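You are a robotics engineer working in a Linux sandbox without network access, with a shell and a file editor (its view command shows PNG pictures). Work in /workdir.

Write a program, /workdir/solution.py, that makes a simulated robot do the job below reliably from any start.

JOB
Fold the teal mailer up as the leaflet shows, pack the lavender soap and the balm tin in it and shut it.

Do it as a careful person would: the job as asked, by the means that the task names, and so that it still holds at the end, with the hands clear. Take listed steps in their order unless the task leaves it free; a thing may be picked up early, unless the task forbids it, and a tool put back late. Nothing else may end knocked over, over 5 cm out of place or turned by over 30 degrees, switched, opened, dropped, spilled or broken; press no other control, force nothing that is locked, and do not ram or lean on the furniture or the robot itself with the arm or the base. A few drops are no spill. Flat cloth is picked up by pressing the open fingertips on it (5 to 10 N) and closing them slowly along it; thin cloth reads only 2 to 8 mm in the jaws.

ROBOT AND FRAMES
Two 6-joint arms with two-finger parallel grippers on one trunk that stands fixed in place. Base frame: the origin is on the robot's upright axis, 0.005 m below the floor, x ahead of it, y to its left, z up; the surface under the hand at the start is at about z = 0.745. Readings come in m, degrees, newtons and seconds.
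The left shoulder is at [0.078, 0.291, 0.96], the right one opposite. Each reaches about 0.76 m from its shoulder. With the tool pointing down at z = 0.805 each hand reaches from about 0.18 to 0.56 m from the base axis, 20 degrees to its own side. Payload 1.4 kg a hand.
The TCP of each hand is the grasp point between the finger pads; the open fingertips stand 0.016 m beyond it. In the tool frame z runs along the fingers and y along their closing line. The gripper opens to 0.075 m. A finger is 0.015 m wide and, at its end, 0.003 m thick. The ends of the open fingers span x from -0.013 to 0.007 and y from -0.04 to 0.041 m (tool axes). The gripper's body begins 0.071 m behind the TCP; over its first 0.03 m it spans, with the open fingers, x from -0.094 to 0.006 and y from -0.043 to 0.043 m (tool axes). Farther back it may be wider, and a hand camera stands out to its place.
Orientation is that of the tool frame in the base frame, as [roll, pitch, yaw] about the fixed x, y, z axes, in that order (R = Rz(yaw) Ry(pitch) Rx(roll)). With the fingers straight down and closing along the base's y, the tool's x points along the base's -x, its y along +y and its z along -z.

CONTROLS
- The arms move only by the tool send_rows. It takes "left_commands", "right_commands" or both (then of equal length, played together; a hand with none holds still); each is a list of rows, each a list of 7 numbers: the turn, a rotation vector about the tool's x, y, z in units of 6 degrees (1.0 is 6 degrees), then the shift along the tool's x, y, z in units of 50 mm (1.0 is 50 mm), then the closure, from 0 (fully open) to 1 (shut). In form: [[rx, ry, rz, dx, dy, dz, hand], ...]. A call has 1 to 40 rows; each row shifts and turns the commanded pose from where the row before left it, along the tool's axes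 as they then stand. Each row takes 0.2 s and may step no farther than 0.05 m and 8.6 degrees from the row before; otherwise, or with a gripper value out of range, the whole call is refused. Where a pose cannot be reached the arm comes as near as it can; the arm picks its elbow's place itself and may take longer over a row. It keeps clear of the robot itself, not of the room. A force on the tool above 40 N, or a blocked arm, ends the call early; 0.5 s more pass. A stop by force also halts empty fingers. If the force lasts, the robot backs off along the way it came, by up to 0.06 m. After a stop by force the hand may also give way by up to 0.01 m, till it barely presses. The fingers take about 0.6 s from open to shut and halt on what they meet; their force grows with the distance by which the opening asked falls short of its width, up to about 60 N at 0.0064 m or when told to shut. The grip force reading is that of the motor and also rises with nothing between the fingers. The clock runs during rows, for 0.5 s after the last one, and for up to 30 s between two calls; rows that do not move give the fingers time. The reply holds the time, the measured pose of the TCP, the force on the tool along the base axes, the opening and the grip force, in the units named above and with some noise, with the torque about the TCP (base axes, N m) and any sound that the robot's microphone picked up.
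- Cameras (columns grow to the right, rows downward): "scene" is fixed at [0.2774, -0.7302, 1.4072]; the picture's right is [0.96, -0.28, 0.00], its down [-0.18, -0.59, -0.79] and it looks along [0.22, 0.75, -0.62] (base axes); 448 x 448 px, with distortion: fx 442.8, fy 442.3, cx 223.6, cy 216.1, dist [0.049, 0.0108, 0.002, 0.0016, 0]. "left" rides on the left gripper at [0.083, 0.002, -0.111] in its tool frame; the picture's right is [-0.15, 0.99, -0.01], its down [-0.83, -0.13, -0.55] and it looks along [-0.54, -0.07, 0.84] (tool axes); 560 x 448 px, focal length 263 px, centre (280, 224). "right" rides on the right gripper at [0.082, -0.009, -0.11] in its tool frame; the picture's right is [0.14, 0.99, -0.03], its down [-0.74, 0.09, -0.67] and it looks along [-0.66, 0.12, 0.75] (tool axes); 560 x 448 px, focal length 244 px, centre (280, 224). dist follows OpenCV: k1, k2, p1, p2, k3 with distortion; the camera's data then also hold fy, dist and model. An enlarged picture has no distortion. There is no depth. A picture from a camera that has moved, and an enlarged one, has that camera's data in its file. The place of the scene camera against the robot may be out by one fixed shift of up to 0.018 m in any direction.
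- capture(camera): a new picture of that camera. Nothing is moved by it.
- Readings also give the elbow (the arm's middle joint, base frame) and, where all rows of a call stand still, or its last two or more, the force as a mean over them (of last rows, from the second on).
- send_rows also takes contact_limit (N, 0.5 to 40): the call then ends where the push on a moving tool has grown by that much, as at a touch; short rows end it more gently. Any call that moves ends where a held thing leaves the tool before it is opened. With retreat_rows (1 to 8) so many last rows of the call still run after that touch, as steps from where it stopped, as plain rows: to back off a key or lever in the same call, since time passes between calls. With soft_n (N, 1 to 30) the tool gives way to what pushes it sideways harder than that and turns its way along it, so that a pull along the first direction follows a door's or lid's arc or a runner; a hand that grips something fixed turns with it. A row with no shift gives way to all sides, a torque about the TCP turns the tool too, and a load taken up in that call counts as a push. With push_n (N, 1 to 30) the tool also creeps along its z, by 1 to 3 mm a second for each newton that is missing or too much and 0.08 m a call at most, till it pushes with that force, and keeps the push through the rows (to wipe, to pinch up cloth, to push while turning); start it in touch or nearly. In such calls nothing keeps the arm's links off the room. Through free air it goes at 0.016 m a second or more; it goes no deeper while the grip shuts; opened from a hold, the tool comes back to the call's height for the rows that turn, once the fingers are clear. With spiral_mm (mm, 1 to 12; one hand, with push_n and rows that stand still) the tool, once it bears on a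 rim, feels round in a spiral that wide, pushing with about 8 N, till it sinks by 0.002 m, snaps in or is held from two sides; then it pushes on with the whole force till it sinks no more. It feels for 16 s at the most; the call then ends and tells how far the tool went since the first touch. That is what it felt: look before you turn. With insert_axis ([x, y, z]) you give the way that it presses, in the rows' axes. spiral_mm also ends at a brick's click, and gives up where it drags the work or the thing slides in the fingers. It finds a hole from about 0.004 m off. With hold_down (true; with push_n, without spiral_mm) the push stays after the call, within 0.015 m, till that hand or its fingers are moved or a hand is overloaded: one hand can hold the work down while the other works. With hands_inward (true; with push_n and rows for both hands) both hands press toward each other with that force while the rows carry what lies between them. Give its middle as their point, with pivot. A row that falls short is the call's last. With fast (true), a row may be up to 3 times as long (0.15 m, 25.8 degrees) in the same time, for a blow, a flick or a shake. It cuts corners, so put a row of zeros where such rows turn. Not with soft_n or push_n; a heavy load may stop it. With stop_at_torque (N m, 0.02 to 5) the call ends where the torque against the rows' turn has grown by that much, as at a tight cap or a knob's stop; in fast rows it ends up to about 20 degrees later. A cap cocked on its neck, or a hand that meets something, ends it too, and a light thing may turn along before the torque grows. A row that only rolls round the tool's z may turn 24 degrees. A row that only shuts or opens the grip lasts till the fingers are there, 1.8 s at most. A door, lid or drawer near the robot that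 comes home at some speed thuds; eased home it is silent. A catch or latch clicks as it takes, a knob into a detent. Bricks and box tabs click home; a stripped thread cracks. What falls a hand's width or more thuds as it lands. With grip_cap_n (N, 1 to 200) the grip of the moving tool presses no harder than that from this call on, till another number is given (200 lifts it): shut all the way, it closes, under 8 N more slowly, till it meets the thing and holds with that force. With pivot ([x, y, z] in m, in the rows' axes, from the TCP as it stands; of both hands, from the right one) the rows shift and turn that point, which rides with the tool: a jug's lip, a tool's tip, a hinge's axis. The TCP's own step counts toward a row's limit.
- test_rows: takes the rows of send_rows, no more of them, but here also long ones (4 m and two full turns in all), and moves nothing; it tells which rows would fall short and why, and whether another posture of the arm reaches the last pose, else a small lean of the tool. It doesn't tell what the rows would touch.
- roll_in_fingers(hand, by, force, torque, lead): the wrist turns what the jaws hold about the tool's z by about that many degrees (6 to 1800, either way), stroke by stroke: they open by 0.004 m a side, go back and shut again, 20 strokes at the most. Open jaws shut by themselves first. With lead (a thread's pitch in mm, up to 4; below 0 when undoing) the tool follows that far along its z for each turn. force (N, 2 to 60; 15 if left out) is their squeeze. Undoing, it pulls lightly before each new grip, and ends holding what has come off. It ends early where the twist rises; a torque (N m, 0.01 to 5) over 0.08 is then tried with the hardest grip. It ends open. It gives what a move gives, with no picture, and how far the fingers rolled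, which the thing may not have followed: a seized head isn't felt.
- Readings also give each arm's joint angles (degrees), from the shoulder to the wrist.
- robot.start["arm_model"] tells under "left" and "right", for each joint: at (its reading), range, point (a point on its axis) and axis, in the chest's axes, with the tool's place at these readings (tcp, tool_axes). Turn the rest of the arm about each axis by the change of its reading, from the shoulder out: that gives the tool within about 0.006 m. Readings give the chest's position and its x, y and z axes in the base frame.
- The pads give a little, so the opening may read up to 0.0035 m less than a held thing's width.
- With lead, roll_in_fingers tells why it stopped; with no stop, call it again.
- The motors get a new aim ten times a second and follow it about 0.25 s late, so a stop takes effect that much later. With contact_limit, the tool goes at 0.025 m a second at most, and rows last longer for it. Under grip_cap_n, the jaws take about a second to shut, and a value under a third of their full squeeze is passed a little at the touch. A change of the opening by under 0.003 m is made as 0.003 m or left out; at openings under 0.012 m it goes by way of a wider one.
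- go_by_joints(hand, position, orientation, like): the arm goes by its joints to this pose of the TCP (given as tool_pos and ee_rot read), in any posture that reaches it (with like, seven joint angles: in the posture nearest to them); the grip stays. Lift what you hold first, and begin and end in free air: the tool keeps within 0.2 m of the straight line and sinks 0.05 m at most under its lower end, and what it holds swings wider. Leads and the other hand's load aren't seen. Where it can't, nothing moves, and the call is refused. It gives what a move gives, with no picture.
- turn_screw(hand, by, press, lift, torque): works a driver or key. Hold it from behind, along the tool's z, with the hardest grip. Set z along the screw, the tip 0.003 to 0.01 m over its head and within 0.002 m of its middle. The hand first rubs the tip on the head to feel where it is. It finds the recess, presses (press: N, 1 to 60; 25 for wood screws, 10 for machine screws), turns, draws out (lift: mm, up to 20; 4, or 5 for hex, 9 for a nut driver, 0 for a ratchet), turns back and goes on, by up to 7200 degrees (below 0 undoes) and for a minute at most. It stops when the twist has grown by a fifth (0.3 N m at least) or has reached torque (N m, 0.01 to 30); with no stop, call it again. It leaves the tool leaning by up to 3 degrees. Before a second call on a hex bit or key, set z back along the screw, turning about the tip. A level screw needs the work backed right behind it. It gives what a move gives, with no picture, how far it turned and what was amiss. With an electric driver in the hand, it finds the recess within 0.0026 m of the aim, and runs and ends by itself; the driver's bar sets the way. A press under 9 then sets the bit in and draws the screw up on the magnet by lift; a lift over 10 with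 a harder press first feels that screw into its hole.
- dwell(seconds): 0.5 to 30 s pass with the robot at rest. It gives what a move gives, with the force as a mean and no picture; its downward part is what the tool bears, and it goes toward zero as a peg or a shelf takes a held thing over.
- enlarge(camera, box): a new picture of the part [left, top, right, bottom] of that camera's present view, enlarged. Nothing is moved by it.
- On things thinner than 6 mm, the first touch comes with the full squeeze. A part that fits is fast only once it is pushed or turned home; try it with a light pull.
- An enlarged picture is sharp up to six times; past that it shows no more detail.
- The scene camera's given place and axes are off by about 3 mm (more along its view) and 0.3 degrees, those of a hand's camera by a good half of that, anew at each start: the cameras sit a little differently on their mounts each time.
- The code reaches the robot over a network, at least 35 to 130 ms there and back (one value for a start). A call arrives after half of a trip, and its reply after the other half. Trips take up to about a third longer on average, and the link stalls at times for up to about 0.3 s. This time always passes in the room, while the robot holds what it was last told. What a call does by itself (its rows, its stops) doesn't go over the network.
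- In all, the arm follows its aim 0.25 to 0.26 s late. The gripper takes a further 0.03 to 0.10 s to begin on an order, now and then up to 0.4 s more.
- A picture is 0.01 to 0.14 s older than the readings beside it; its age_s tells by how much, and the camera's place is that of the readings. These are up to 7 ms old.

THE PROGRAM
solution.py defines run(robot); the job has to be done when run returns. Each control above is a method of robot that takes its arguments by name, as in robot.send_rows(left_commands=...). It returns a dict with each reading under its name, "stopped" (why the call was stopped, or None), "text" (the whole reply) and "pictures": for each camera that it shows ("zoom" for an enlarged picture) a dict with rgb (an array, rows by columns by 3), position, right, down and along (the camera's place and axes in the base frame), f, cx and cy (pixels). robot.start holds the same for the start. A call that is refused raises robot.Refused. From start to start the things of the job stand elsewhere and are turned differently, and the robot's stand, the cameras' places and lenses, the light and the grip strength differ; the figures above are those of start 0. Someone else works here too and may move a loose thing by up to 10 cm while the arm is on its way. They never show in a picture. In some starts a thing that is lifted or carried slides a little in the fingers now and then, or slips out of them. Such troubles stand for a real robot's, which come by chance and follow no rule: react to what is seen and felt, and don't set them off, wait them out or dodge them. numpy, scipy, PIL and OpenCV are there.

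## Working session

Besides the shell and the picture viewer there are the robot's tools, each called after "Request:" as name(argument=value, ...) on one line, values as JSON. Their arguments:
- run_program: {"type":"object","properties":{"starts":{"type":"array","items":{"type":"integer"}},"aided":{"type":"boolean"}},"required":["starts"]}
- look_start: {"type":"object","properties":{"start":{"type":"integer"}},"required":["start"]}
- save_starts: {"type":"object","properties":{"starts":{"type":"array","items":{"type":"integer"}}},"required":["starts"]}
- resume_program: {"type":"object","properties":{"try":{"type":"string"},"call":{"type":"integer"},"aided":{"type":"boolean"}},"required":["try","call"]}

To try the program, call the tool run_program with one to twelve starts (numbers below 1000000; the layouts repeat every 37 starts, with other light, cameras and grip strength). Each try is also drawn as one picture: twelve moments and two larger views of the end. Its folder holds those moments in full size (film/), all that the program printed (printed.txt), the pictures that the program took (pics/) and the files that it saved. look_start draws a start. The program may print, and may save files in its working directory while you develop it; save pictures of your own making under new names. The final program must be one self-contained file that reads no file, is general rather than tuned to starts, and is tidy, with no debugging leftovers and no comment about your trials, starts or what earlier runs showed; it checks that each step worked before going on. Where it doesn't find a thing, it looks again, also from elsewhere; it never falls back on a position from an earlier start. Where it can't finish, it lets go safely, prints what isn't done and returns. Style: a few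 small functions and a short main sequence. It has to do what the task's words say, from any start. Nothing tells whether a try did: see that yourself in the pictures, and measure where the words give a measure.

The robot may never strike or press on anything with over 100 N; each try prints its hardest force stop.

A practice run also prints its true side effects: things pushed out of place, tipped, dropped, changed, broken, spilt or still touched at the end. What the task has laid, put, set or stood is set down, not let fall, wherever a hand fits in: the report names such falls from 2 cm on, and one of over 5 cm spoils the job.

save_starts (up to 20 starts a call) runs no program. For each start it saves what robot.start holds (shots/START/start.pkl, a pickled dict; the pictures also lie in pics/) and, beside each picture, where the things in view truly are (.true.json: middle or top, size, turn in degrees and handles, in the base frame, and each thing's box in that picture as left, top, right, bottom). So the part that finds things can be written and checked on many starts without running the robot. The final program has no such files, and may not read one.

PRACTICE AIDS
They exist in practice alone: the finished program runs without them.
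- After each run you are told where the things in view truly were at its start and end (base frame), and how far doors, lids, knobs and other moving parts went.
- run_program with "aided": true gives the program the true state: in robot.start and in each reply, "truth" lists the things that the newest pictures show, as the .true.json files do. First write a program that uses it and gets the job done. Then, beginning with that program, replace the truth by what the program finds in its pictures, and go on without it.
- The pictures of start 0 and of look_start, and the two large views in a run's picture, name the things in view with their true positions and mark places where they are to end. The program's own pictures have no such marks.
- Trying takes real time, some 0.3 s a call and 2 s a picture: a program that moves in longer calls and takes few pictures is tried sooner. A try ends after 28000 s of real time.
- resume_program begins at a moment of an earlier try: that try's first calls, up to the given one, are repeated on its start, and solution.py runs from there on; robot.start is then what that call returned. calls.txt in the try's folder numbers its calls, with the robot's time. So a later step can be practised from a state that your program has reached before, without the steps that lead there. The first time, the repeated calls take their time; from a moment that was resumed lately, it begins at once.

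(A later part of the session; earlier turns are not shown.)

View /workdir/tmp/sheet0.png

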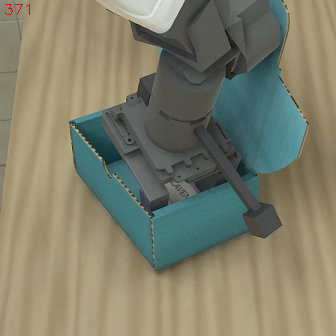

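```bash
cd /workdir && wc -l src/*.py dev/*.py solution.py && cat src/a_head.py src/b_arm.py src/c_mailer.py
```

```text
   45 src/a_head.py
  269 src/b_arm.py
   75 src/c_mailer.py
  332 src/e_ops.py
    3 dev/build.py
   24 dev/calib.py
  116 dev/dbg.py
   64 dev/geo.py
   25 dev/kin.py
  137 dev/lib.py
   66 dev/model.py
  721 dev/sol.py
   28 solution.py
 1905 total
"""Folds a roll-end mailer, packs a soap and a tin in it and shuts it."""
import re
from collections import namedtuple
from contextlib import suppress

import cv2
import numpy as np
from scipy.ndimage import map_coordinates
from scipy.spatial.transform import Rotation

X, Y, Z = np.eye(3)
ZERO = np.zeros(3)
MM = 0.001
SIDE = {"left": 1, "right": -1}
OTHER = {"left": "right", "right": "left"}


class Failure(Exception):
    """A step that could not be done."""


def unit(v):
    return np.asarray(v, float) / np.linalg.norm(v)


def rot(axis, degrees):
    x, y, z = unit(axis)
    k = np.array([[0, -z, y], [z, 0, -x], [-y, x, 0]])
    a = np.radians(degrees)
    return np.eye(3) + np.sin(a) * k + (1 - np.cos(a)) * k @ k


def rotvec(matrix):
    return Rotation.from_matrix(matrix).as_rotvec()


def matrix(vector):
    return Rotation.from_rotvec(vector).as_matrix()


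def tool(along, camera):
    """The tool's axes with the fingers pointing along one vector and the camera toward the other."""
    z = unit(along)
    x = unit(camera - z * (camera @ z))
    return np.column_stack([x, np.cross(z, x), z])


# ---------------------------------------------------------------- arms

# A waypoint: fingertips' place, tool axes, jaw opening (mm), and the load to exert there.
Way = namedtuple("Way", "tip axes gap force torque", defaults=(None, None, ZERO, ZERO))


class Arm:
    """One arm: its kinematics, the errors of its readings, and rows that allow for its soft joints."""

    JOINTS = [0, 1, 3, 4, 5, 6]
    TIP = np.array([0, 0, 0.016])
    STIFFNESS = np.array([80, 80, 80, 10, 10, 10.0])
    IDLE_FRICTION = np.array([0.6, 0.36, 0.42, 0.15, 0.165, 0.14])
    LOAD_FRICTION = np.array([0.18, 0.18, 0.18, 0.1, 0.12, 0.12])
    USUAL_ERRORS = np.r_[np.zeros(6), -0.15, 0.04, 0.04, 0.3, 0.1, 0.3, 0.1, 0.3]

    def __init__(self, name, start):
        model, chest = start["arm_model"][name], np.array([0, 0, 0.96])
        self.name = name
        self.zero = np.radians(model["at"])[self.JOINTS]
        self.limits = np.radians(model["range"])[self.JOINTS] + [0.03, -0.03]
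        self.limits[2, 0] = np.radians(21)
        self.points = np.array(model["point"])[self.JOINTS] + chest
        self.axes = [unit(model["axis"][j]) for j in self.JOINTS]
        self.tcp = np.array(model["tcp"]) + chest
        self.tool = matrix(rotvec(np.array(model["tool_axes"]).T))
        self.errors, self.mount = self.USUAL_ERRORS, np.zeros(6)
        self.gap = 75
        self.read(start)
        self.give_in()
        self.command = self.pose

    def read(self, reply):
        self.pose = (np.array(reply[self.name + "_tool_pos"]),
                     Rotation.from_euler("xyz", reply[self.name + "_ee_rot"], degrees=True).as_matrix())
        self.angles = reply[self.name + "_joint angles"]
        self.q = self.inverse(*self.pose, np.radians(self.angles)[self.JOINTS])
        self.opening = reply[self.name + "_finger_gap"] / MM
        self.force = np.array(reply[self.name + "_wrist_force"])

    def give_in(self):
        """Takes the measured pose as the goal."""
        self.wanted, self.goal = (*self.pose, self.gap), self.q.copy()
        self.heading, self.trim, self.load = np.zeros((3, 6))

    def forward(self, q):
        """The TCP, the tool's axes, and each joint's point and axis."""
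        turn, shift, points, axes = np.eye(3), np.zeros(3), [], []
        for axis, point, angle in zip(self.axes, self.points, np.degrees(q - self.zero)):
            points.append(turn @ point + shift)
            axes.append(turn @ axis)
            turn = turn @ rot(axis, angle)
            shift = points[-1] - turn @ point
        return turn @ self.tcp + shift, turn @ self.tool, np.array(points), np.array(axes)

    def jacobian(self, q):
        tcp, frame, points, axes = self.forward(q)
        return np.vstack([np.cross(axes, tcp + frame @ self.TIP - points).T, axes.T])

    def inverse(self, tcp, frame, q):
        q = np.array(q, float)
        for _ in range(40):
            now, turned, points, axes = self.forward(q)
            miss = np.r_[tcp - now, rotvec(frame @ turned.T)]
            if np.abs(miss).max() < 1e-6:
                break
            jac = np.vstack([np.cross(axes, now - points).T, axes.T])
            step = np.linalg.solve(jac.T @ jac + 1e-7 * np.eye(6), jac.T @ miss)
            q += step * min(1, 0.4 / np.abs(step).max())
        return q

    def gravity(self, q):
        """The torque of the arm's weight on each joint."""
        tcp, frame, p, axes = self.forward(q)
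        centres = np.array([(p[1] + p[2]) / 2, (p[2] + p[3]) / 2, p[4], p[5], tcp + frame @ [-0.04, 0, -0.09]])
        weights = 9.8 * np.array([1.5, 1, 0.45, 0.4, 0.7])
        moments = np.array([weights[max(j - 1, 0):] @ (centres[max(j - 1, 0):] - p[j]) for j in range(6)])
        return moments[:, 0] * axes[:, 1] - moments[:, 1] * axes[:, 0]

    def error_terms(self, q, heading):
        """How offsets, backlash and sag under gravity turn the joints away from their readings."""
        load = self.gravity(q)
        return np.radians(np.hstack([np.eye(6), np.diag(heading)[:, :1], np.diag(load)[:, 1:5],
                                     np.diag(np.tanh(load / 0.05))[:, 3:]]))

    def corrected(self, q, heading):
        tcp, frame = self.forward(q + self.error_terms(q, heading) @ self.errors)[:2]
        return Way(tcp + frame @ self.TIP, frame)

    @property
    def now(self):
        return self.corrected(self.q, self.heading)

    @property
    def aim(self):
        return self.corrected(self.goal, np.zeros(6))

    def solve(self, tip, frame, near=None):
        """The joint readings at which the fingertips are truly at this pose."""
        if near is None:
            out = tip - 0.25 * frame[:, 2] - self.points[0]
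            near = np.r_[np.arctan2(out[1], out[0]), np.radians([35, 95, 45, 90, 0])]
            twist = self.forward(near)[1].T @ frame
            near[5] = np.arctan2(twist[1, 0] - twist[0, 1], twist[0, 0] + twist[1, 1]) * self.axes[5] @ self.tool[:, 2]
        q = true = self.inverse(tip - frame @ self.TIP, frame, near)
        for _ in range(2):
            q = true - self.error_terms(q, np.zeros(6)) @ self.errors
        return q

    def margin(self, tip, frame):
        """Degrees left to the nearest joint limit at this pose; below zero it is out of reach."""
        q = self.solve(tip, frame)
        if np.linalg.norm(self.corrected(q, np.zeros(6)).tip - tip) > 3 * MM:
            return -90
        return self.leeway(q)

    def leeway(self, q):
        return np.degrees(min((q - self.limits[:, 0]).min(), (self.limits[:, 1] - q).min()))

    def order(self, q):
        """The pose to command so that the joints get to q against their friction and the load."""
        heading = np.clip(self.heading + (q - self.goal) / np.radians(0.1), -1, 1)
        self.trim = self.trim * np.clip(1 - np.abs(heading - self.heading), 0, 1) * np.exp(-np.abs(q - self.goal) / 0.2)
        self.heading, self.goal = heading, q
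        torque = self.jacobian(q).T @ self.load
        friction = self.IDLE_FRICTION + self.LOAD_FRICTION * np.abs(torque - self.gravity(q))
        lead = (torque + friction * heading) / self.STIFFNESS + self.trim
        self.wanted = (*self.forward(np.clip(q + lead, *self.limits.T))[:2], self.gap)
        return self.wanted

    def nudge(self):
        """An order that takes up what the joints have stopped short of their goal."""
        miss = self.goal - self.q
        miss[0] -= np.radians(self.errors[6]) * self.heading[0]
        off = np.abs(miss) > np.radians(0.1)
        self.trim = np.where(off, np.where(np.sign(miss) == self.heading, self.trim + 0.8 * miss, 0), self.trim)
        self.heading = np.where(off, np.sign(miss), self.heading)
        return self.order(self.goal)

    def row(self, tcp, frame, gap):
        """The row toward an order, no longer than a row may be."""
        place, axes = self.command
        turn, shift = rotvec(axes.T @ frame), axes.T @ (tcp - place)
        part = 1 / max(1, np.linalg.norm(turn) / np.radians(8.5), np.linalg.norm(shift) / 0.049)
        self.command = (place + axes @ shift * part, axes @ matrix(turn * part))
        return [float(v) for v in (*np.degrees(turn * part) / 6, *shift * part / 0.05, 1 - gap / 75)]

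    @property
    def behind(self):
        return not all(np.allclose(a, b) for a, b in zip(self.command, self.wanted))


class Rig:
    """Both arms, moved through waypoints."""

    def __init__(self, robot):
        self.robot, self.clicks = robot, 0
        self.arms = {hand: Arm(hand, robot.start) for hand in SIDE}

    def __getitem__(self, hand):
        return self.arms[hand]

    def read(self, reply):
        for arm in self.arms.values():
            arm.read(reply)
        self.clicks += reply.get("heard", "").count("click")

    def play(self, orders, **options):
        """One call; gives why it ended early, if it did."""
        reply = self.robot.send_rows(**{hand + "_commands": [self[hand].row(*order) for order in some]
                                        for hand, some in orders.items()}, **options)
        self.read(reply)
        trouble = reply["stopped"] or next((str(reply[key]) for key in reply if "out of reach" in key), None)
        if trouble:
            self.anchor()
        return trouble

    def anchor(self):
        """Sets the commanded poses anew, after an early end has left them unknown."""
        for hand, arm in self.arms.items():
            place, axes = arm.command = arm.pose
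            angles = Rotation.from_matrix(axes).as_euler("xyz", degrees=True)
            with suppress(self.robot.Refused):
                self.read(self.robot.go_by_joints(hand=hand, position=place.tolist(), orientation=angles.tolist(),
                                                  like=arm.angles))

    def send(self, orders, **options):
        """Plays the orders, going on after harmless interruptions; tells whether they ran to their end."""
        setbacks = 0
        while orders and setbacks < 6:
            trouble = self.play({hand: some[:40] for hand, some in orders.items()}, **options)
            options, done = {}, 40
            if trouble:
                setbacks += 1
                row = re.search(r"row (\d+)", trouble)
                if not row or "stopped" in trouble and "left the tool" not in trouble:
                    break
                done = int(row[1]) + (0 if "stopped" in trouble else setbacks)
            count = max(map(len, orders.values())) - done
            orders = {hand: orders.get(hand, [])[done:] or [arm.wanted] * max(count, 1)
                      for hand, arm in self.arms.items() if arm.behind or hand in orders and count > 0}
        for hand in orders:
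            self[hand].give_in()
        return not orders

    def move_both(self, paths, step=25, turn=6, **options):
        """Moves the hands in straight lines and in step, by at most so many mm and degrees a row."""
        orders = {hand: [] for hand in paths}
        for ways in zip(*paths.values()):
            legs, count = [], 1
            for hand, way in zip(paths, ways):
                arm, start = self[hand], self[hand].aim
                shift = ZERO if way.tip is None else way.tip - start.tip
                twist = ZERO if way.axes is None else rotvec(start.axes.T @ way.axes)
                arm.gap = arm.gap if way.gap is None else way.gap
                legs.append((arm, start, shift, twist, arm.load, np.r_[way.force, way.torque]))
                count = max(count, np.linalg.norm(shift) / MM / step, np.degrees(np.linalg.norm(twist)) / turn)
            for arm, start, shift, twist, before, after in legs:
                for t in np.linspace(0, 1, int(np.ceil(count - 0.05)) + 1)[1:]:
                    arm.load = before + t * (after - before)
                    q = arm.solve(start.tip + t * shift, start.axes @ matrix(t * twist), arm.goal)
                    if arm.leeway(q) < -4:
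                        raise Failure(f"the {arm.name} hand cannot reach {start.tip + t * shift}")
                    orders[arm.name].append(arm.order(q))
        return self.send(orders, **options)

    def move(self, hand, *ways, **options):
        return self.move_both({hand: ways}, **options)

    def swing_both(self, paths):
        """Moves the hands through free air by their joints."""
        orders = {hand: [] for hand in paths}
        for ways in zip(*paths.values()):
            legs = [(self[hand], self[hand].goal, self[hand].solve(way.tip, way.axes), way.gap)
                    for hand, way in zip(paths, ways)]
            count = 1
            for arm, start, end, _ in legs:
                poses = [arm.forward(start + t * (end - start)) for t in np.linspace(0, 1, 5)]
                for a, b in zip(poses, poses[1:]):
                    count = max(count, 4 * np.linalg.norm(b[0] - a[0]) / 0.035,
                                4 * np.degrees(np.linalg.norm(rotvec(a[1].T @ b[1]))) / 7.5)
            for arm, start, end, gap in legs:
                arm.gap, arm.load = arm.gap if gap is None else gap, np.zeros(6)
                orders[arm.name] += map(arm.order, np.linspace(start, end, int(count) + 2)[1:])
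        return self.send(orders)

    def swing(self, hand, *ways):
        return self.swing_both({hand: ways})

    def shift(self, hand, by, gap=None, **options):
        return self.move(hand, Way(self[hand].aim.tip + by, gap=gap), **options)

    def settle(self, *hands, within=1.2):
        for _ in range(3):
            late = [h for h in hands if np.linalg.norm(self[h].now.tip - self[h].aim.tip) > within * MM]
            if late:
                self.send({hand: [self[hand].nudge()] for hand in late})

    def wait(self, seconds):
        self.read(self.robot.dwell(seconds=seconds))

    def jaws(self, hand, gap, **options):
        """Opens or shuts the jaws where they are; gives the opening that they reach."""
        arm = self[hand]
        arm.gap, arm.wanted = gap, (*arm.wanted[:2], gap)
        self.send({hand: [arm.wanted]}, **options)
        return arm.opening


# ---------------------------------------------------------------- the mailer's shape

def cut_out():
    """The blank's panels: parent, a point on the crease, the crease's axis, and the outline (mm).

    x runs to the mailer's right and y toward its lid. A side panel's name ends in the sign of its x.
    """
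    def whole(half):
        return half + [(-x, y) for x, y in half[::-1]]

    panels = {
        "base": (None, None, None, whole([(88.3, -56.5), (88.3, 56.5)])),
        "front": ("base", -56.5 * Y, -X, whole([(4, -111.3), (9, -115), (11, -121.5), (85, -121.5), (85, -56.5)])),
        "back": ("base", 56.5 * Y, X, whole([(85, 56.5), (85, 121.4)])),
        "lid": ("back", 121.4 * Y, X, whole([(77, 121.4), (77, 231.1)])),
        "tuck": ("lid", 231.1 * Y, X,
                 whole([(72.3, 231.1), (72.3, 270), (70.5, 278), (66.5, 284.5), (60, 288.7), (52, 290.3)])),
    }
    ear = [(85, 60), (134, 60), (137.5, 64), (137.5, 103.5), (113, 117.3), (85, 119.3)]
    for s in (1, -1):
        for name, parent, crease, outline in (
                ("front ear", "front", 85, [(x, -y) for x, y in ear[::-1]]),
                ("back ear", "back", 85, ear),
                ("outer", "base", 88.3, [(88.3, -57.8), (153.3, -57.8), (153.3, 57.8), (88.3, 57.8)]),
                ("top", ("outer", s), 153.3, [(153.3, -53.5), (160, -53.5), (160, 53.5), (153.3, 53.5)]),
                ("inner", ("top", s), 160, [(160, -53.3), (223.5, -50.5), (223.5, 50.5), (160, 53.3)]),
                ("wing", "lid", 77, [(77, 124.5), (95, 130), (104, 135.6), (116, 147.3), (132.7, 171),
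                                     (132.7, 205.3), (77, 224.5)])):
            panels[name, s] = (parent, s * crease * X, -s * Y, [(s * x, y) for x, y in outline][::s])
    return panels


PANELS = cut_out()


class Mailer:
    """Where the mailer is, and how far each crease is folded (degrees)."""

    def __init__(self, centre, yaw, folds=(), tilt=np.eye(3)):
        self.centre, self.yaw, self.folds, self.tilt = np.array(centre, float), yaw, dict(folds), tilt

    def folded(self, folds):
        return Mailer(self.centre, self.yaw, {**self.folds, **folds}, self.tilt)

    def tipped(self, point, axis, angle):
        """The mailer turned about a line that is given in its own axes."""
        tilt = self.tilt @ rot(axis, angle)
        return Mailer(self.at(*point) - rot(Z, self.yaw) @ tilt @ point * MM, self.yaw, self.folds, tilt)

    def frame(self, panel="base"):
        parent, crease, axis, _ = PANELS[panel]
        if parent is None:
            return rot(Z, self.yaw) @ self.tilt, self.centre
        axes, origin = self.frame(parent)
        turned = axes @ rot(axis, self.folds.get(panel, 0))
        return turned, origin + (axes - turned) @ crease * MM

    def axes(self, panel="base"):
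        return self.frame(panel)[0]

    def at(self, x, y, z=0, panel="base"):
        """Where a point of the flat blank (mm) is when it rides with that panel."""
        axes, origin = self.frame(panel)
        return origin + axes @ np.array([x, y, z]) * MM


def on_blank(x, y):
    return any(cv2.pointPolygonTest(np.float32(panel[3]), (x, y), False) >= 0 for panel in PANELS.values())


# Places well inside the flat blank's outline.
SPOTS = MM * np.array([(x, y, 0) for x in range(-210, 211, 15) for y in range(-105, 280, 15)
                       if all(on_blank(x + i, y + j) for i in (-12, 12) for j in (-12, 12))])
```

```bash
cd /workdir && cat src/e_ops.py
```

```text
# ---------------------------------------------------------------- steps

def wrap(degrees):
    return (degrees + 180) % 360 - 180


def reaching(arm, tip, gap=None, force=ZERO):
    """A waypoint with the fingers down, leaning out from the shoulder as far as the reach asks."""
    out = (tip - arm.points[0]) * [1, 1, 0]
    lean = np.clip((np.linalg.norm(out) - 0.34) / 0.3, 0, 0.65)
    return Way(tip, tool(lean * unit(out) - np.sqrt(1 - lean ** 2) * Z, -out), gap, force)


def back_off(way, distance):
    """The waypoint drawn back along its fingers (mm)."""
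    return Way(way.tip - way.axes[:, 2] * distance * MM, way.axes, way.gap)


def raised(way, height):
    return Way(way.tip + height * MM * Z, way.axes, way.gap)


def slide(rig, box, goal):
    """Drags the flat blank under a fingertip of each hand, set as far apart as they can be."""
    turn = wrap(goal.yaw - box.yaw)
    tracks = np.array([box.centre + t * (goal.centre - box.centre) + SPOTS @ rot(Z, box.yaw + t * turn).T
                       for t in np.linspace(0, 1, 9)])
    stray = np.maximum(np.abs(tracks[..., 0] - 0.41).max(0) - 0.1, 0)
    paths = {}
    for hand, s in SIDE.items():
        tips = tracks[:, np.argmax(s * tracks[4, :, 1] - 5 * stray)]
        paths[hand] = [reaching(rig[hand], tip, 0, 4.5 * unit(ahead + 1e-6) - 8 * Z)
                       for tip, ahead in zip(tips, np.gradient(tips, axis=0))]
    rig.swing_both({hand: [raised(ways[0], 90)] for hand, ways in paths.items()})
    rig.move_both({hand: [raised(ways[0], height) for height in (12, 6, 0)] for hand, ways in paths.items()})
    rig.move_both(paths, step=12)
    rig.move_both({hand: [raised(rig[hand].now, height) for height in (-4, 4, 90)] for hand in SIDE})


def line_up(rig, eyes):
    """Slides the blank to the middle with its lid to one side; gives the hand at its front."""
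    hand = "left" if np.cos(np.radians(eyes.box.yaw)) < 0 else "right"
    for _ in range(6):
        box = eyes.box
        turn = wrap(90 + SIDE[hand] * 75 - box.yaw)
        goal = Mailer(box.centre * Z, box.yaw + turn / np.ceil(abs(turn) / 55 + 0.01))
        span = SPOTS @ goal.axes().T
        goal.centre += 0.365 * X - (span.max(0) + span.min(0)) / 2
        if abs(turn) < 7 and np.linalg.norm(goal.centre - box.centre) < 20 * MM:
            return hand
        slide(rig, box, goal)
        eyes.look(goal)
    raise Failure("the blank does not slide into place")


def hold_down(rig, hand, way):
    rig.swing(hand, raised(way, 110))
    rig.move(hand, raised(way, 10))
    rig.move(hand, raised(way, 0), way._replace(force=way.force * Z), step=4)


def let_go(rig, hand, height=110):
    rig.move(hand, *[raised(rig[hand].now, h) for h in (-3, 5, height)])


def pry(rig, hand, holder, crease, edge, angle, push):
    """Presses a fingertip against a flat flap's edge and lifts it about its crease."""
    out = unit(edge - crease)
    axis = np.cross(out, Z)
    axes = tool(-Z, -np.sign(axis[0]) * axis)
    foot = edge - 1.5 * MM * Z
    beside = Way(foot + 7 * MM * out, axes, 0)
    rig.swing(hand, raised(beside, 70))
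    rig.move(hand, raised(beside, 10), step=12)
    rig.settle(hand)
    rig.move(hand, beside, beside._replace(force=-Z), step=2)
    foot = foot - 0.32 * push * MM * out
    rig.move_both({hand: [Way(beside.tip - 4 * MM * out, force=-3 * out - Z), Way(foot, force=-push * out - Z)],
                   OTHER[hand]: [holder, holder._replace(force=holder.force + 0.4 * push * out)]}, step=1)
    arc = [Way(crease + rot(axis, a) @ (foot - crease), rot(axis, a / 3) @ axes, 0,
               push * rot(axis, a) @ (min(a / 30, 0.33) * Z - out)) for a in np.linspace(0, angle, 30)]
    rig.move(hand, *arc, step=3)
    tip = rig[hand].now.tip
    rig.move(hand, Way(tip), Way(tip + 30 * MM * unit(tip - crease)), step=10)


def face_grip(box, panel, s, x, y, z=0, gap=0, lean=0.36):
    """The jaws across a panel at the front or the lid's end, coming over its free edge from side s."""
    near = s * X
    return Way(box.at(x, y, z, panel), box.axes(panel) @ tool(-np.sign(y) * Y - lean * near, near), gap)


def raise_front(rig, eyes, hand):
    box, s = eyes.box, SIDE[hand]
    x = -28 * s
    holder = Way(box.at(x, 0), box.axes() @ rot(X, -40) @ tool(-Z, s * X), 0, -26 * Z)
    hold_down(rig, OTHER[hand], holder)
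    box = eyes.look(box)
    pry(rig, hand, holder, box.at(x, -56.5), box.at(x, -121.5), 45, 14)
    box = eyes.look(box.folded({"front": 12}))
    grip = face_grip(box.folded({"front": 30}), "front", s, x, -91, 8, 30)

    def lower_tip(y, z):
        return Way(box.at(x + 8 * s, y + 7.5, z + 13), grip.axes, 30)

    rig.move(hand, lower_tip(-150, 50), lower_tip(-135, 6))
    rig.settle(hand)
    rig.move(hand, lower_tip(-128, 2), lower_tip(-108, 2), lower_tip(-100, 16), grip, step=6)
    rig.jaws(hand, 0, grip_cap_n=40)
    let_go(rig, OTHER[hand])
    rig.swing(OTHER[hand], parked(OTHER[hand], box))
    rig.move(hand, *[face_grip(box.folded({"front": a}), "front", s, x, -91)._replace(force=-4 * Z)
                     for a in (*range(35, 156, 10), *range(140, 79, -20))])
    box = Mailer([0.365, 0.045 * s, box.centre[2]], 90 + 103 * s, {"front": 72})
    rig.move(hand, face_grip(box, "front", s, x, -91), step=10, turn=4)
    eyes.look(box)


def parked(hand, box):
    s = SIDE[hand]
    return Way(np.array([0.3, s * 0.3, box.centre[2] + 0.2]), tool(-Z, s * Y - X), 75)


def raise_back(rig, eyes, hand):
    box, holder, s = eyes.box, OTHER[hand], -SIDE[hand]
    pry(rig, hand, rig[holder].aim._replace(force=-6 * Z), box.at(-25 * s, 121.4), box.at(-25 * s, 290.3), 50, 6)
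    box = eyes.look(box.folded({"lid": 15}))

    def grip(back, lid, push=0, press=0, gap=0):
        bent = box.folded({"back": back, "lid": lid})
        way, force = face_grip(bent, "lid", s, 42 * s, 212, 0, gap, 0.9), box.axes() @ [0, -push, -press]
        return way._replace(force=force, torque=np.cross(bent.at(0, 121.4, 0, "back") - way.tip, force))

    start = grip(0, 25, gap=75)
    outside = start._replace(tip=start.tip + box.axes() @ [40 * s, 85, 0] * MM)
    rig.swing(hand, raised(outside, 40))
    rig.move(hand, raised(outside, 6), raised(start, 6), step=12)
    rig.move(hand, start._replace(gap=20))
    rig.jaws(hand, 0, grip_cap_n=50)
    stages = [(10, 20, 2, 0), (20, 15, 6, 0), (30, 10, 9, 0), (45, 5, 9, 1), (60, 0, 8, 1), (90, 0, 5, 1), (105, 0, 5, 2),
              (120, -8, 5, 3), (135, -20, 4, 5), (145, -34, 2, 8), (125, -15, 1, 3), (100, -5, 0, 1), (76, 10, 0, 0)]
    ways = [grip(*stage) for stage in stages]
    stays = [face_grip(box.folded({"front": np.interp(back, [74, 110], [72, 52])}), "front", s, -28 * s, -91)
             ._replace(force=box.axes() @ [0, 0.4 * push * (back < 80), -3]) for back, _, push, _ in stages]
    rig.move_both({hand: ways, holder: stays}, step=10)
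    release(rig, holder, box)
    eyes.look(box.folded({"back": 76, "lid": 10}))


def release(rig, hand, box):
    rig.jaws(hand, 40)
    rig.move(hand, back_off(rig[hand].aim, 100))
    rig.swing(hand, parked(hand, box))


def riding(way, box, panel):
    """Gives, for another state of the mailer, the waypoint of a hand that holds this panel so."""
    axes, origin = box.frame(panel)
    tip, held = axes.T @ (way.tip - origin), axes.T @ way.axes
    return lambda other: Way(other.at(*tip / MM, panel), other.axes(panel) @ held)


def loaded(way, force, point):
    """The waypoint with a force that acts through another point."""
    return way._replace(force=way.force + force, torque=way.torque + np.cross(point - way.tip, force))


def on_hinge(way, box, pull, press):
    """A waypoint of the hand on the lid that pulls the back wall's top forward and presses it down."""
    return loaded(way, box.axes() @ [0, -pull, -press], box.at(0, 121.4, 0, "back"))


def take_lid(rig, eyes, hand):
    """Takes the lid over from the other hand."""
    box = eyes.box
    way = face_grip(box, "lid", -SIDE[hand], -54 * SIDE[hand], 212, 0, 45, 0.9)
    rig.swing(hand, back_off(way, 110))
    rig.move(hand, way, step=15)
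    rig.jaws(hand, 0, grip_cap_n=50)
    rig.move(OTHER[hand], rig[OTHER[hand]].now)
    release(rig, OTHER[hand], box)


def square_up(rig, eyes, hand):
    """Carries the mailer by its lid to the working place."""
    upright = {"back": 84, "lid": 3}
    box = Mailer([0.385, 0, eyes.box.centre[2]], -90, {**eyes.box.folds, **upright})
    rig.move(hand, riding(rig[hand].now, eyes.box, "lid")(box), step=10, turn=4)
    box = eyes.look(box).folded(upright)
    way = riding(rig[hand].now, eyes.box, "lid")(box)
    rig.move(hand, way, on_hinge(way, box, 0, 4), step=5)
    return eyes.look(box)


def fold_ears(rig, eyes, hand):
    box, s = eyes.box, -SIDE[hand]
    for wall, y in (("front", -89), ("back", 91)):
        ear = (wall + " ear", s)

        def finger(angle):
            push = np.clip(angle / 15, 0, 1)
            bent = box.folded({ear: angle, "front": box.folds["front"] + 18 * push * np.cos(np.radians(angle))})
            return Way(bent.at(s * (126 - angle / 30), y, -4, ear),
                       box.axes() @ tool(-s * X - 0.63 * Z + (0.13 + angle / 450) * Y, s * X + 0.1 * Y), 0, 2.3 * push * bent.axes(ear) @ Z)

        path = [finger(angle) for angle in range(-15, 136, 15)]
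        rig.swing(hand, path[0]._replace(tip=path[0].tip + box.axes() @ [50 * s, 0, 20] * MM))
        rig.move(hand, *path, step=8)
        rig.shift(hand, box.axes() @ [120 * s, 0, 10] * MM)
        box = box.folded({ear: 66})
    eyes.look(box)


def side_way(box, s, out, height, tilt, gap, lean=45, press=0):
    """The jaws across a side wall, with the inner fingertip so far out from its foot and so high (mm)."""
    upright = box.axes() @ rot(Y, s * tilt)
    tip = box.at(s * (88.3 + out), 25, height) + upright @ X * s * gap / 2 * MM
    return Way(tip, upright @ rot(X, lean) @ tool(-Z, -Y), gap, -press * Z)


def slip_under(rig, box, hand, lifted, lowered):
    """Slips a finger under a side while the other hand lifts the mailer."""
    s, holder = -SIDE[hand], OTHER[hand]
    rig.move(holder, lifted, step=10)
    rig.swing(hand, side_way(box, s, 170, 70, 50, 0, 25))
    rig.move(hand, side_way(box, s, 155, 7, 50, 0, 25))
    rig.settle(hand)
    rig.move(hand, side_way(box, s, 150, 5, 50, 0, 25), side_way(box, s, 115, 5, 50, 0, 25), step=8)
    rig.move(holder, lowered, step=10)


def roll_over(rig, box, hand):
    """Lifts a side with the finger under it, and rolls it up and over the ears."""
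    s = -SIDE[hand]
    arc = [side_way(box, s, 113 * np.cos(np.radians(a)), 113 * np.sin(np.radians(a)), np.interp(a, [45, 85], [50, 25]), 0,
                    np.interp(a, [15, 45], [25, 45])) for a in range(15, 106, 10)]
    opening = [side_way(box, s, -29, 109, 25, gap) for gap in range(5, 76, 5)]
    rig.move(hand, *arc, *opening, step=10)
    rig.move(hand, *[side_way(box, s, *stage[:4], press=stage[4]) for stage in (
        (-42, 97, 25, 75, 2), (-50, 85, 25, 75, 3), (-53, 72, 25, 68, 3), (-53, 60, 22, 62, 4), (-51, 50, 18, 58, 4),
        (-47, 40, 13, 52, 4), (-41, 30, 8, 45, 4))], step=4)


def pinch_side(rig, box, hand):
    """Squeezes the inner wall against the outer one, following the jaws as they shut."""
    gap = rig.jaws(hand, 0, grip_cap_n=60)
    for _ in range(30):
        rig.move(hand, *[side_way(box, -SIDE[hand], 1.5 - gap, 24, (gap - 9) / 5, gap, press=8)._replace(gap=0)] * 6, step=4)
        if gap < 11:
            return
        gap = rig[hand].opening
    raise Failure("an inner side wall does not roll down")


def press_ridge(rig, box, hand):
    """Presses the rolled wall down with the palm, the jaws guiding it, till its tabs click into their slots."""
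    way = side_way(box, -SIDE[hand], -9.5, 14, 0, 12)._replace(gap=None)

    def press(gap, seconds):
        rig.move(hand, way, way, step=3)
        rig.jaws(hand, gap, grip_cap_n=9)
        rig.move(hand, *[loaded(way, -force * Z, back_off(way, 80).tip) for force in (5, 10, 14, 17, 19, 20)])
        for _ in range(seconds // 3):
            rig.wait(3)
            if rig.clicks:
                break

    for _ in range(4):
        press(13, 9)
        if rig.clicks:
            return rig.move(hand, way, raised(way, 10), step=4)
        press(9, 30)
    raise Failure("the tabs of a side wall do not click")


def front_push(box, hand, angle, depth, force=0):
    s = -SIDE[hand]
    way = face_grip(box.folded({"front": 85}), "front", s, 30 * s, -108, 0, 0, 1)
    return Way(box.folded({"front": angle}).at(30 * s, -110, depth, "front"), way.axes, 0, force * box.axes() @ Y)


def touch_front(rig, box, hand):
    start = front_push(box, hand, box.folds["front"], -18)
    rig.swing(hand, back_off(start, 100))
    rig.move(hand, start)
    rig.move(hand, front_push(box, hand, 82, -4), step=5)


def leave_front(rig, box, hand):
    clear = front_push(box, hand, 80, -28)
    rig.move(hand, clear, back_off(clear, 100))


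def first_side(rig, eyes, hand):
    box, s, holder = eyes.box.folded({"back": 85, "lid": -2}), -SIDE[hand], OTHER[hand]
    lid = riding(rig[holder].now, eyes.box, "lid")
    rig.clicks = 0
    touch_front(rig, box, hand)
    leave_front(rig, box, hand)
    slip_under(rig, box, hand, lid(box.folded({"back": 66}).tipped(-56.5 * Y, X, 17)), lid(box))
    box = eyes.look(box).folded({"back": 85, "lid": -2})
    rig.move(holder, lid(box), on_hinge(lid(box), box, 1, 8), step=5)
    roll_over(rig, box, hand)
    box = box.folded({"back": 91, "lid": -6})
    rig.move(holder, on_hinge(lid(box), box, 3, 8), step=3)
    pinch_side(rig, box, hand)
    rig.wait(20)
    press_ridge(rig, box, hand)
    rig.move(holder, rig[holder].now)
    release(rig, holder, box)
    eyes.look(box)


def second_side(rig, eyes, hand):
    box, s, holder = eyes.box, -SIDE[hand], OTHER[hand]

    def hold(box, press=0):
        return side_way(box, -s, -3.4, 24, 0, 0, press=press)

    rig.jaws(holder, 0, grip_cap_n=40)
    box = Mailer([0.385, 0, box.centre[2]], -90, box.folds)
    rig.move(holder, hold(box), step=8)
    box = eyes.look(box)
    rig.clicks = 0
    slip_under(rig, box, hand, hold(box.tipped(-90 * s * X, -s * Y, 6)), hold(box))
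    rig.move(holder, hold(box, 8))
    roll_over(rig, box, hand)
    pinch_side(rig, box, hand)
    press_ridge(rig, box, hand)
    eyes.look(box)
```

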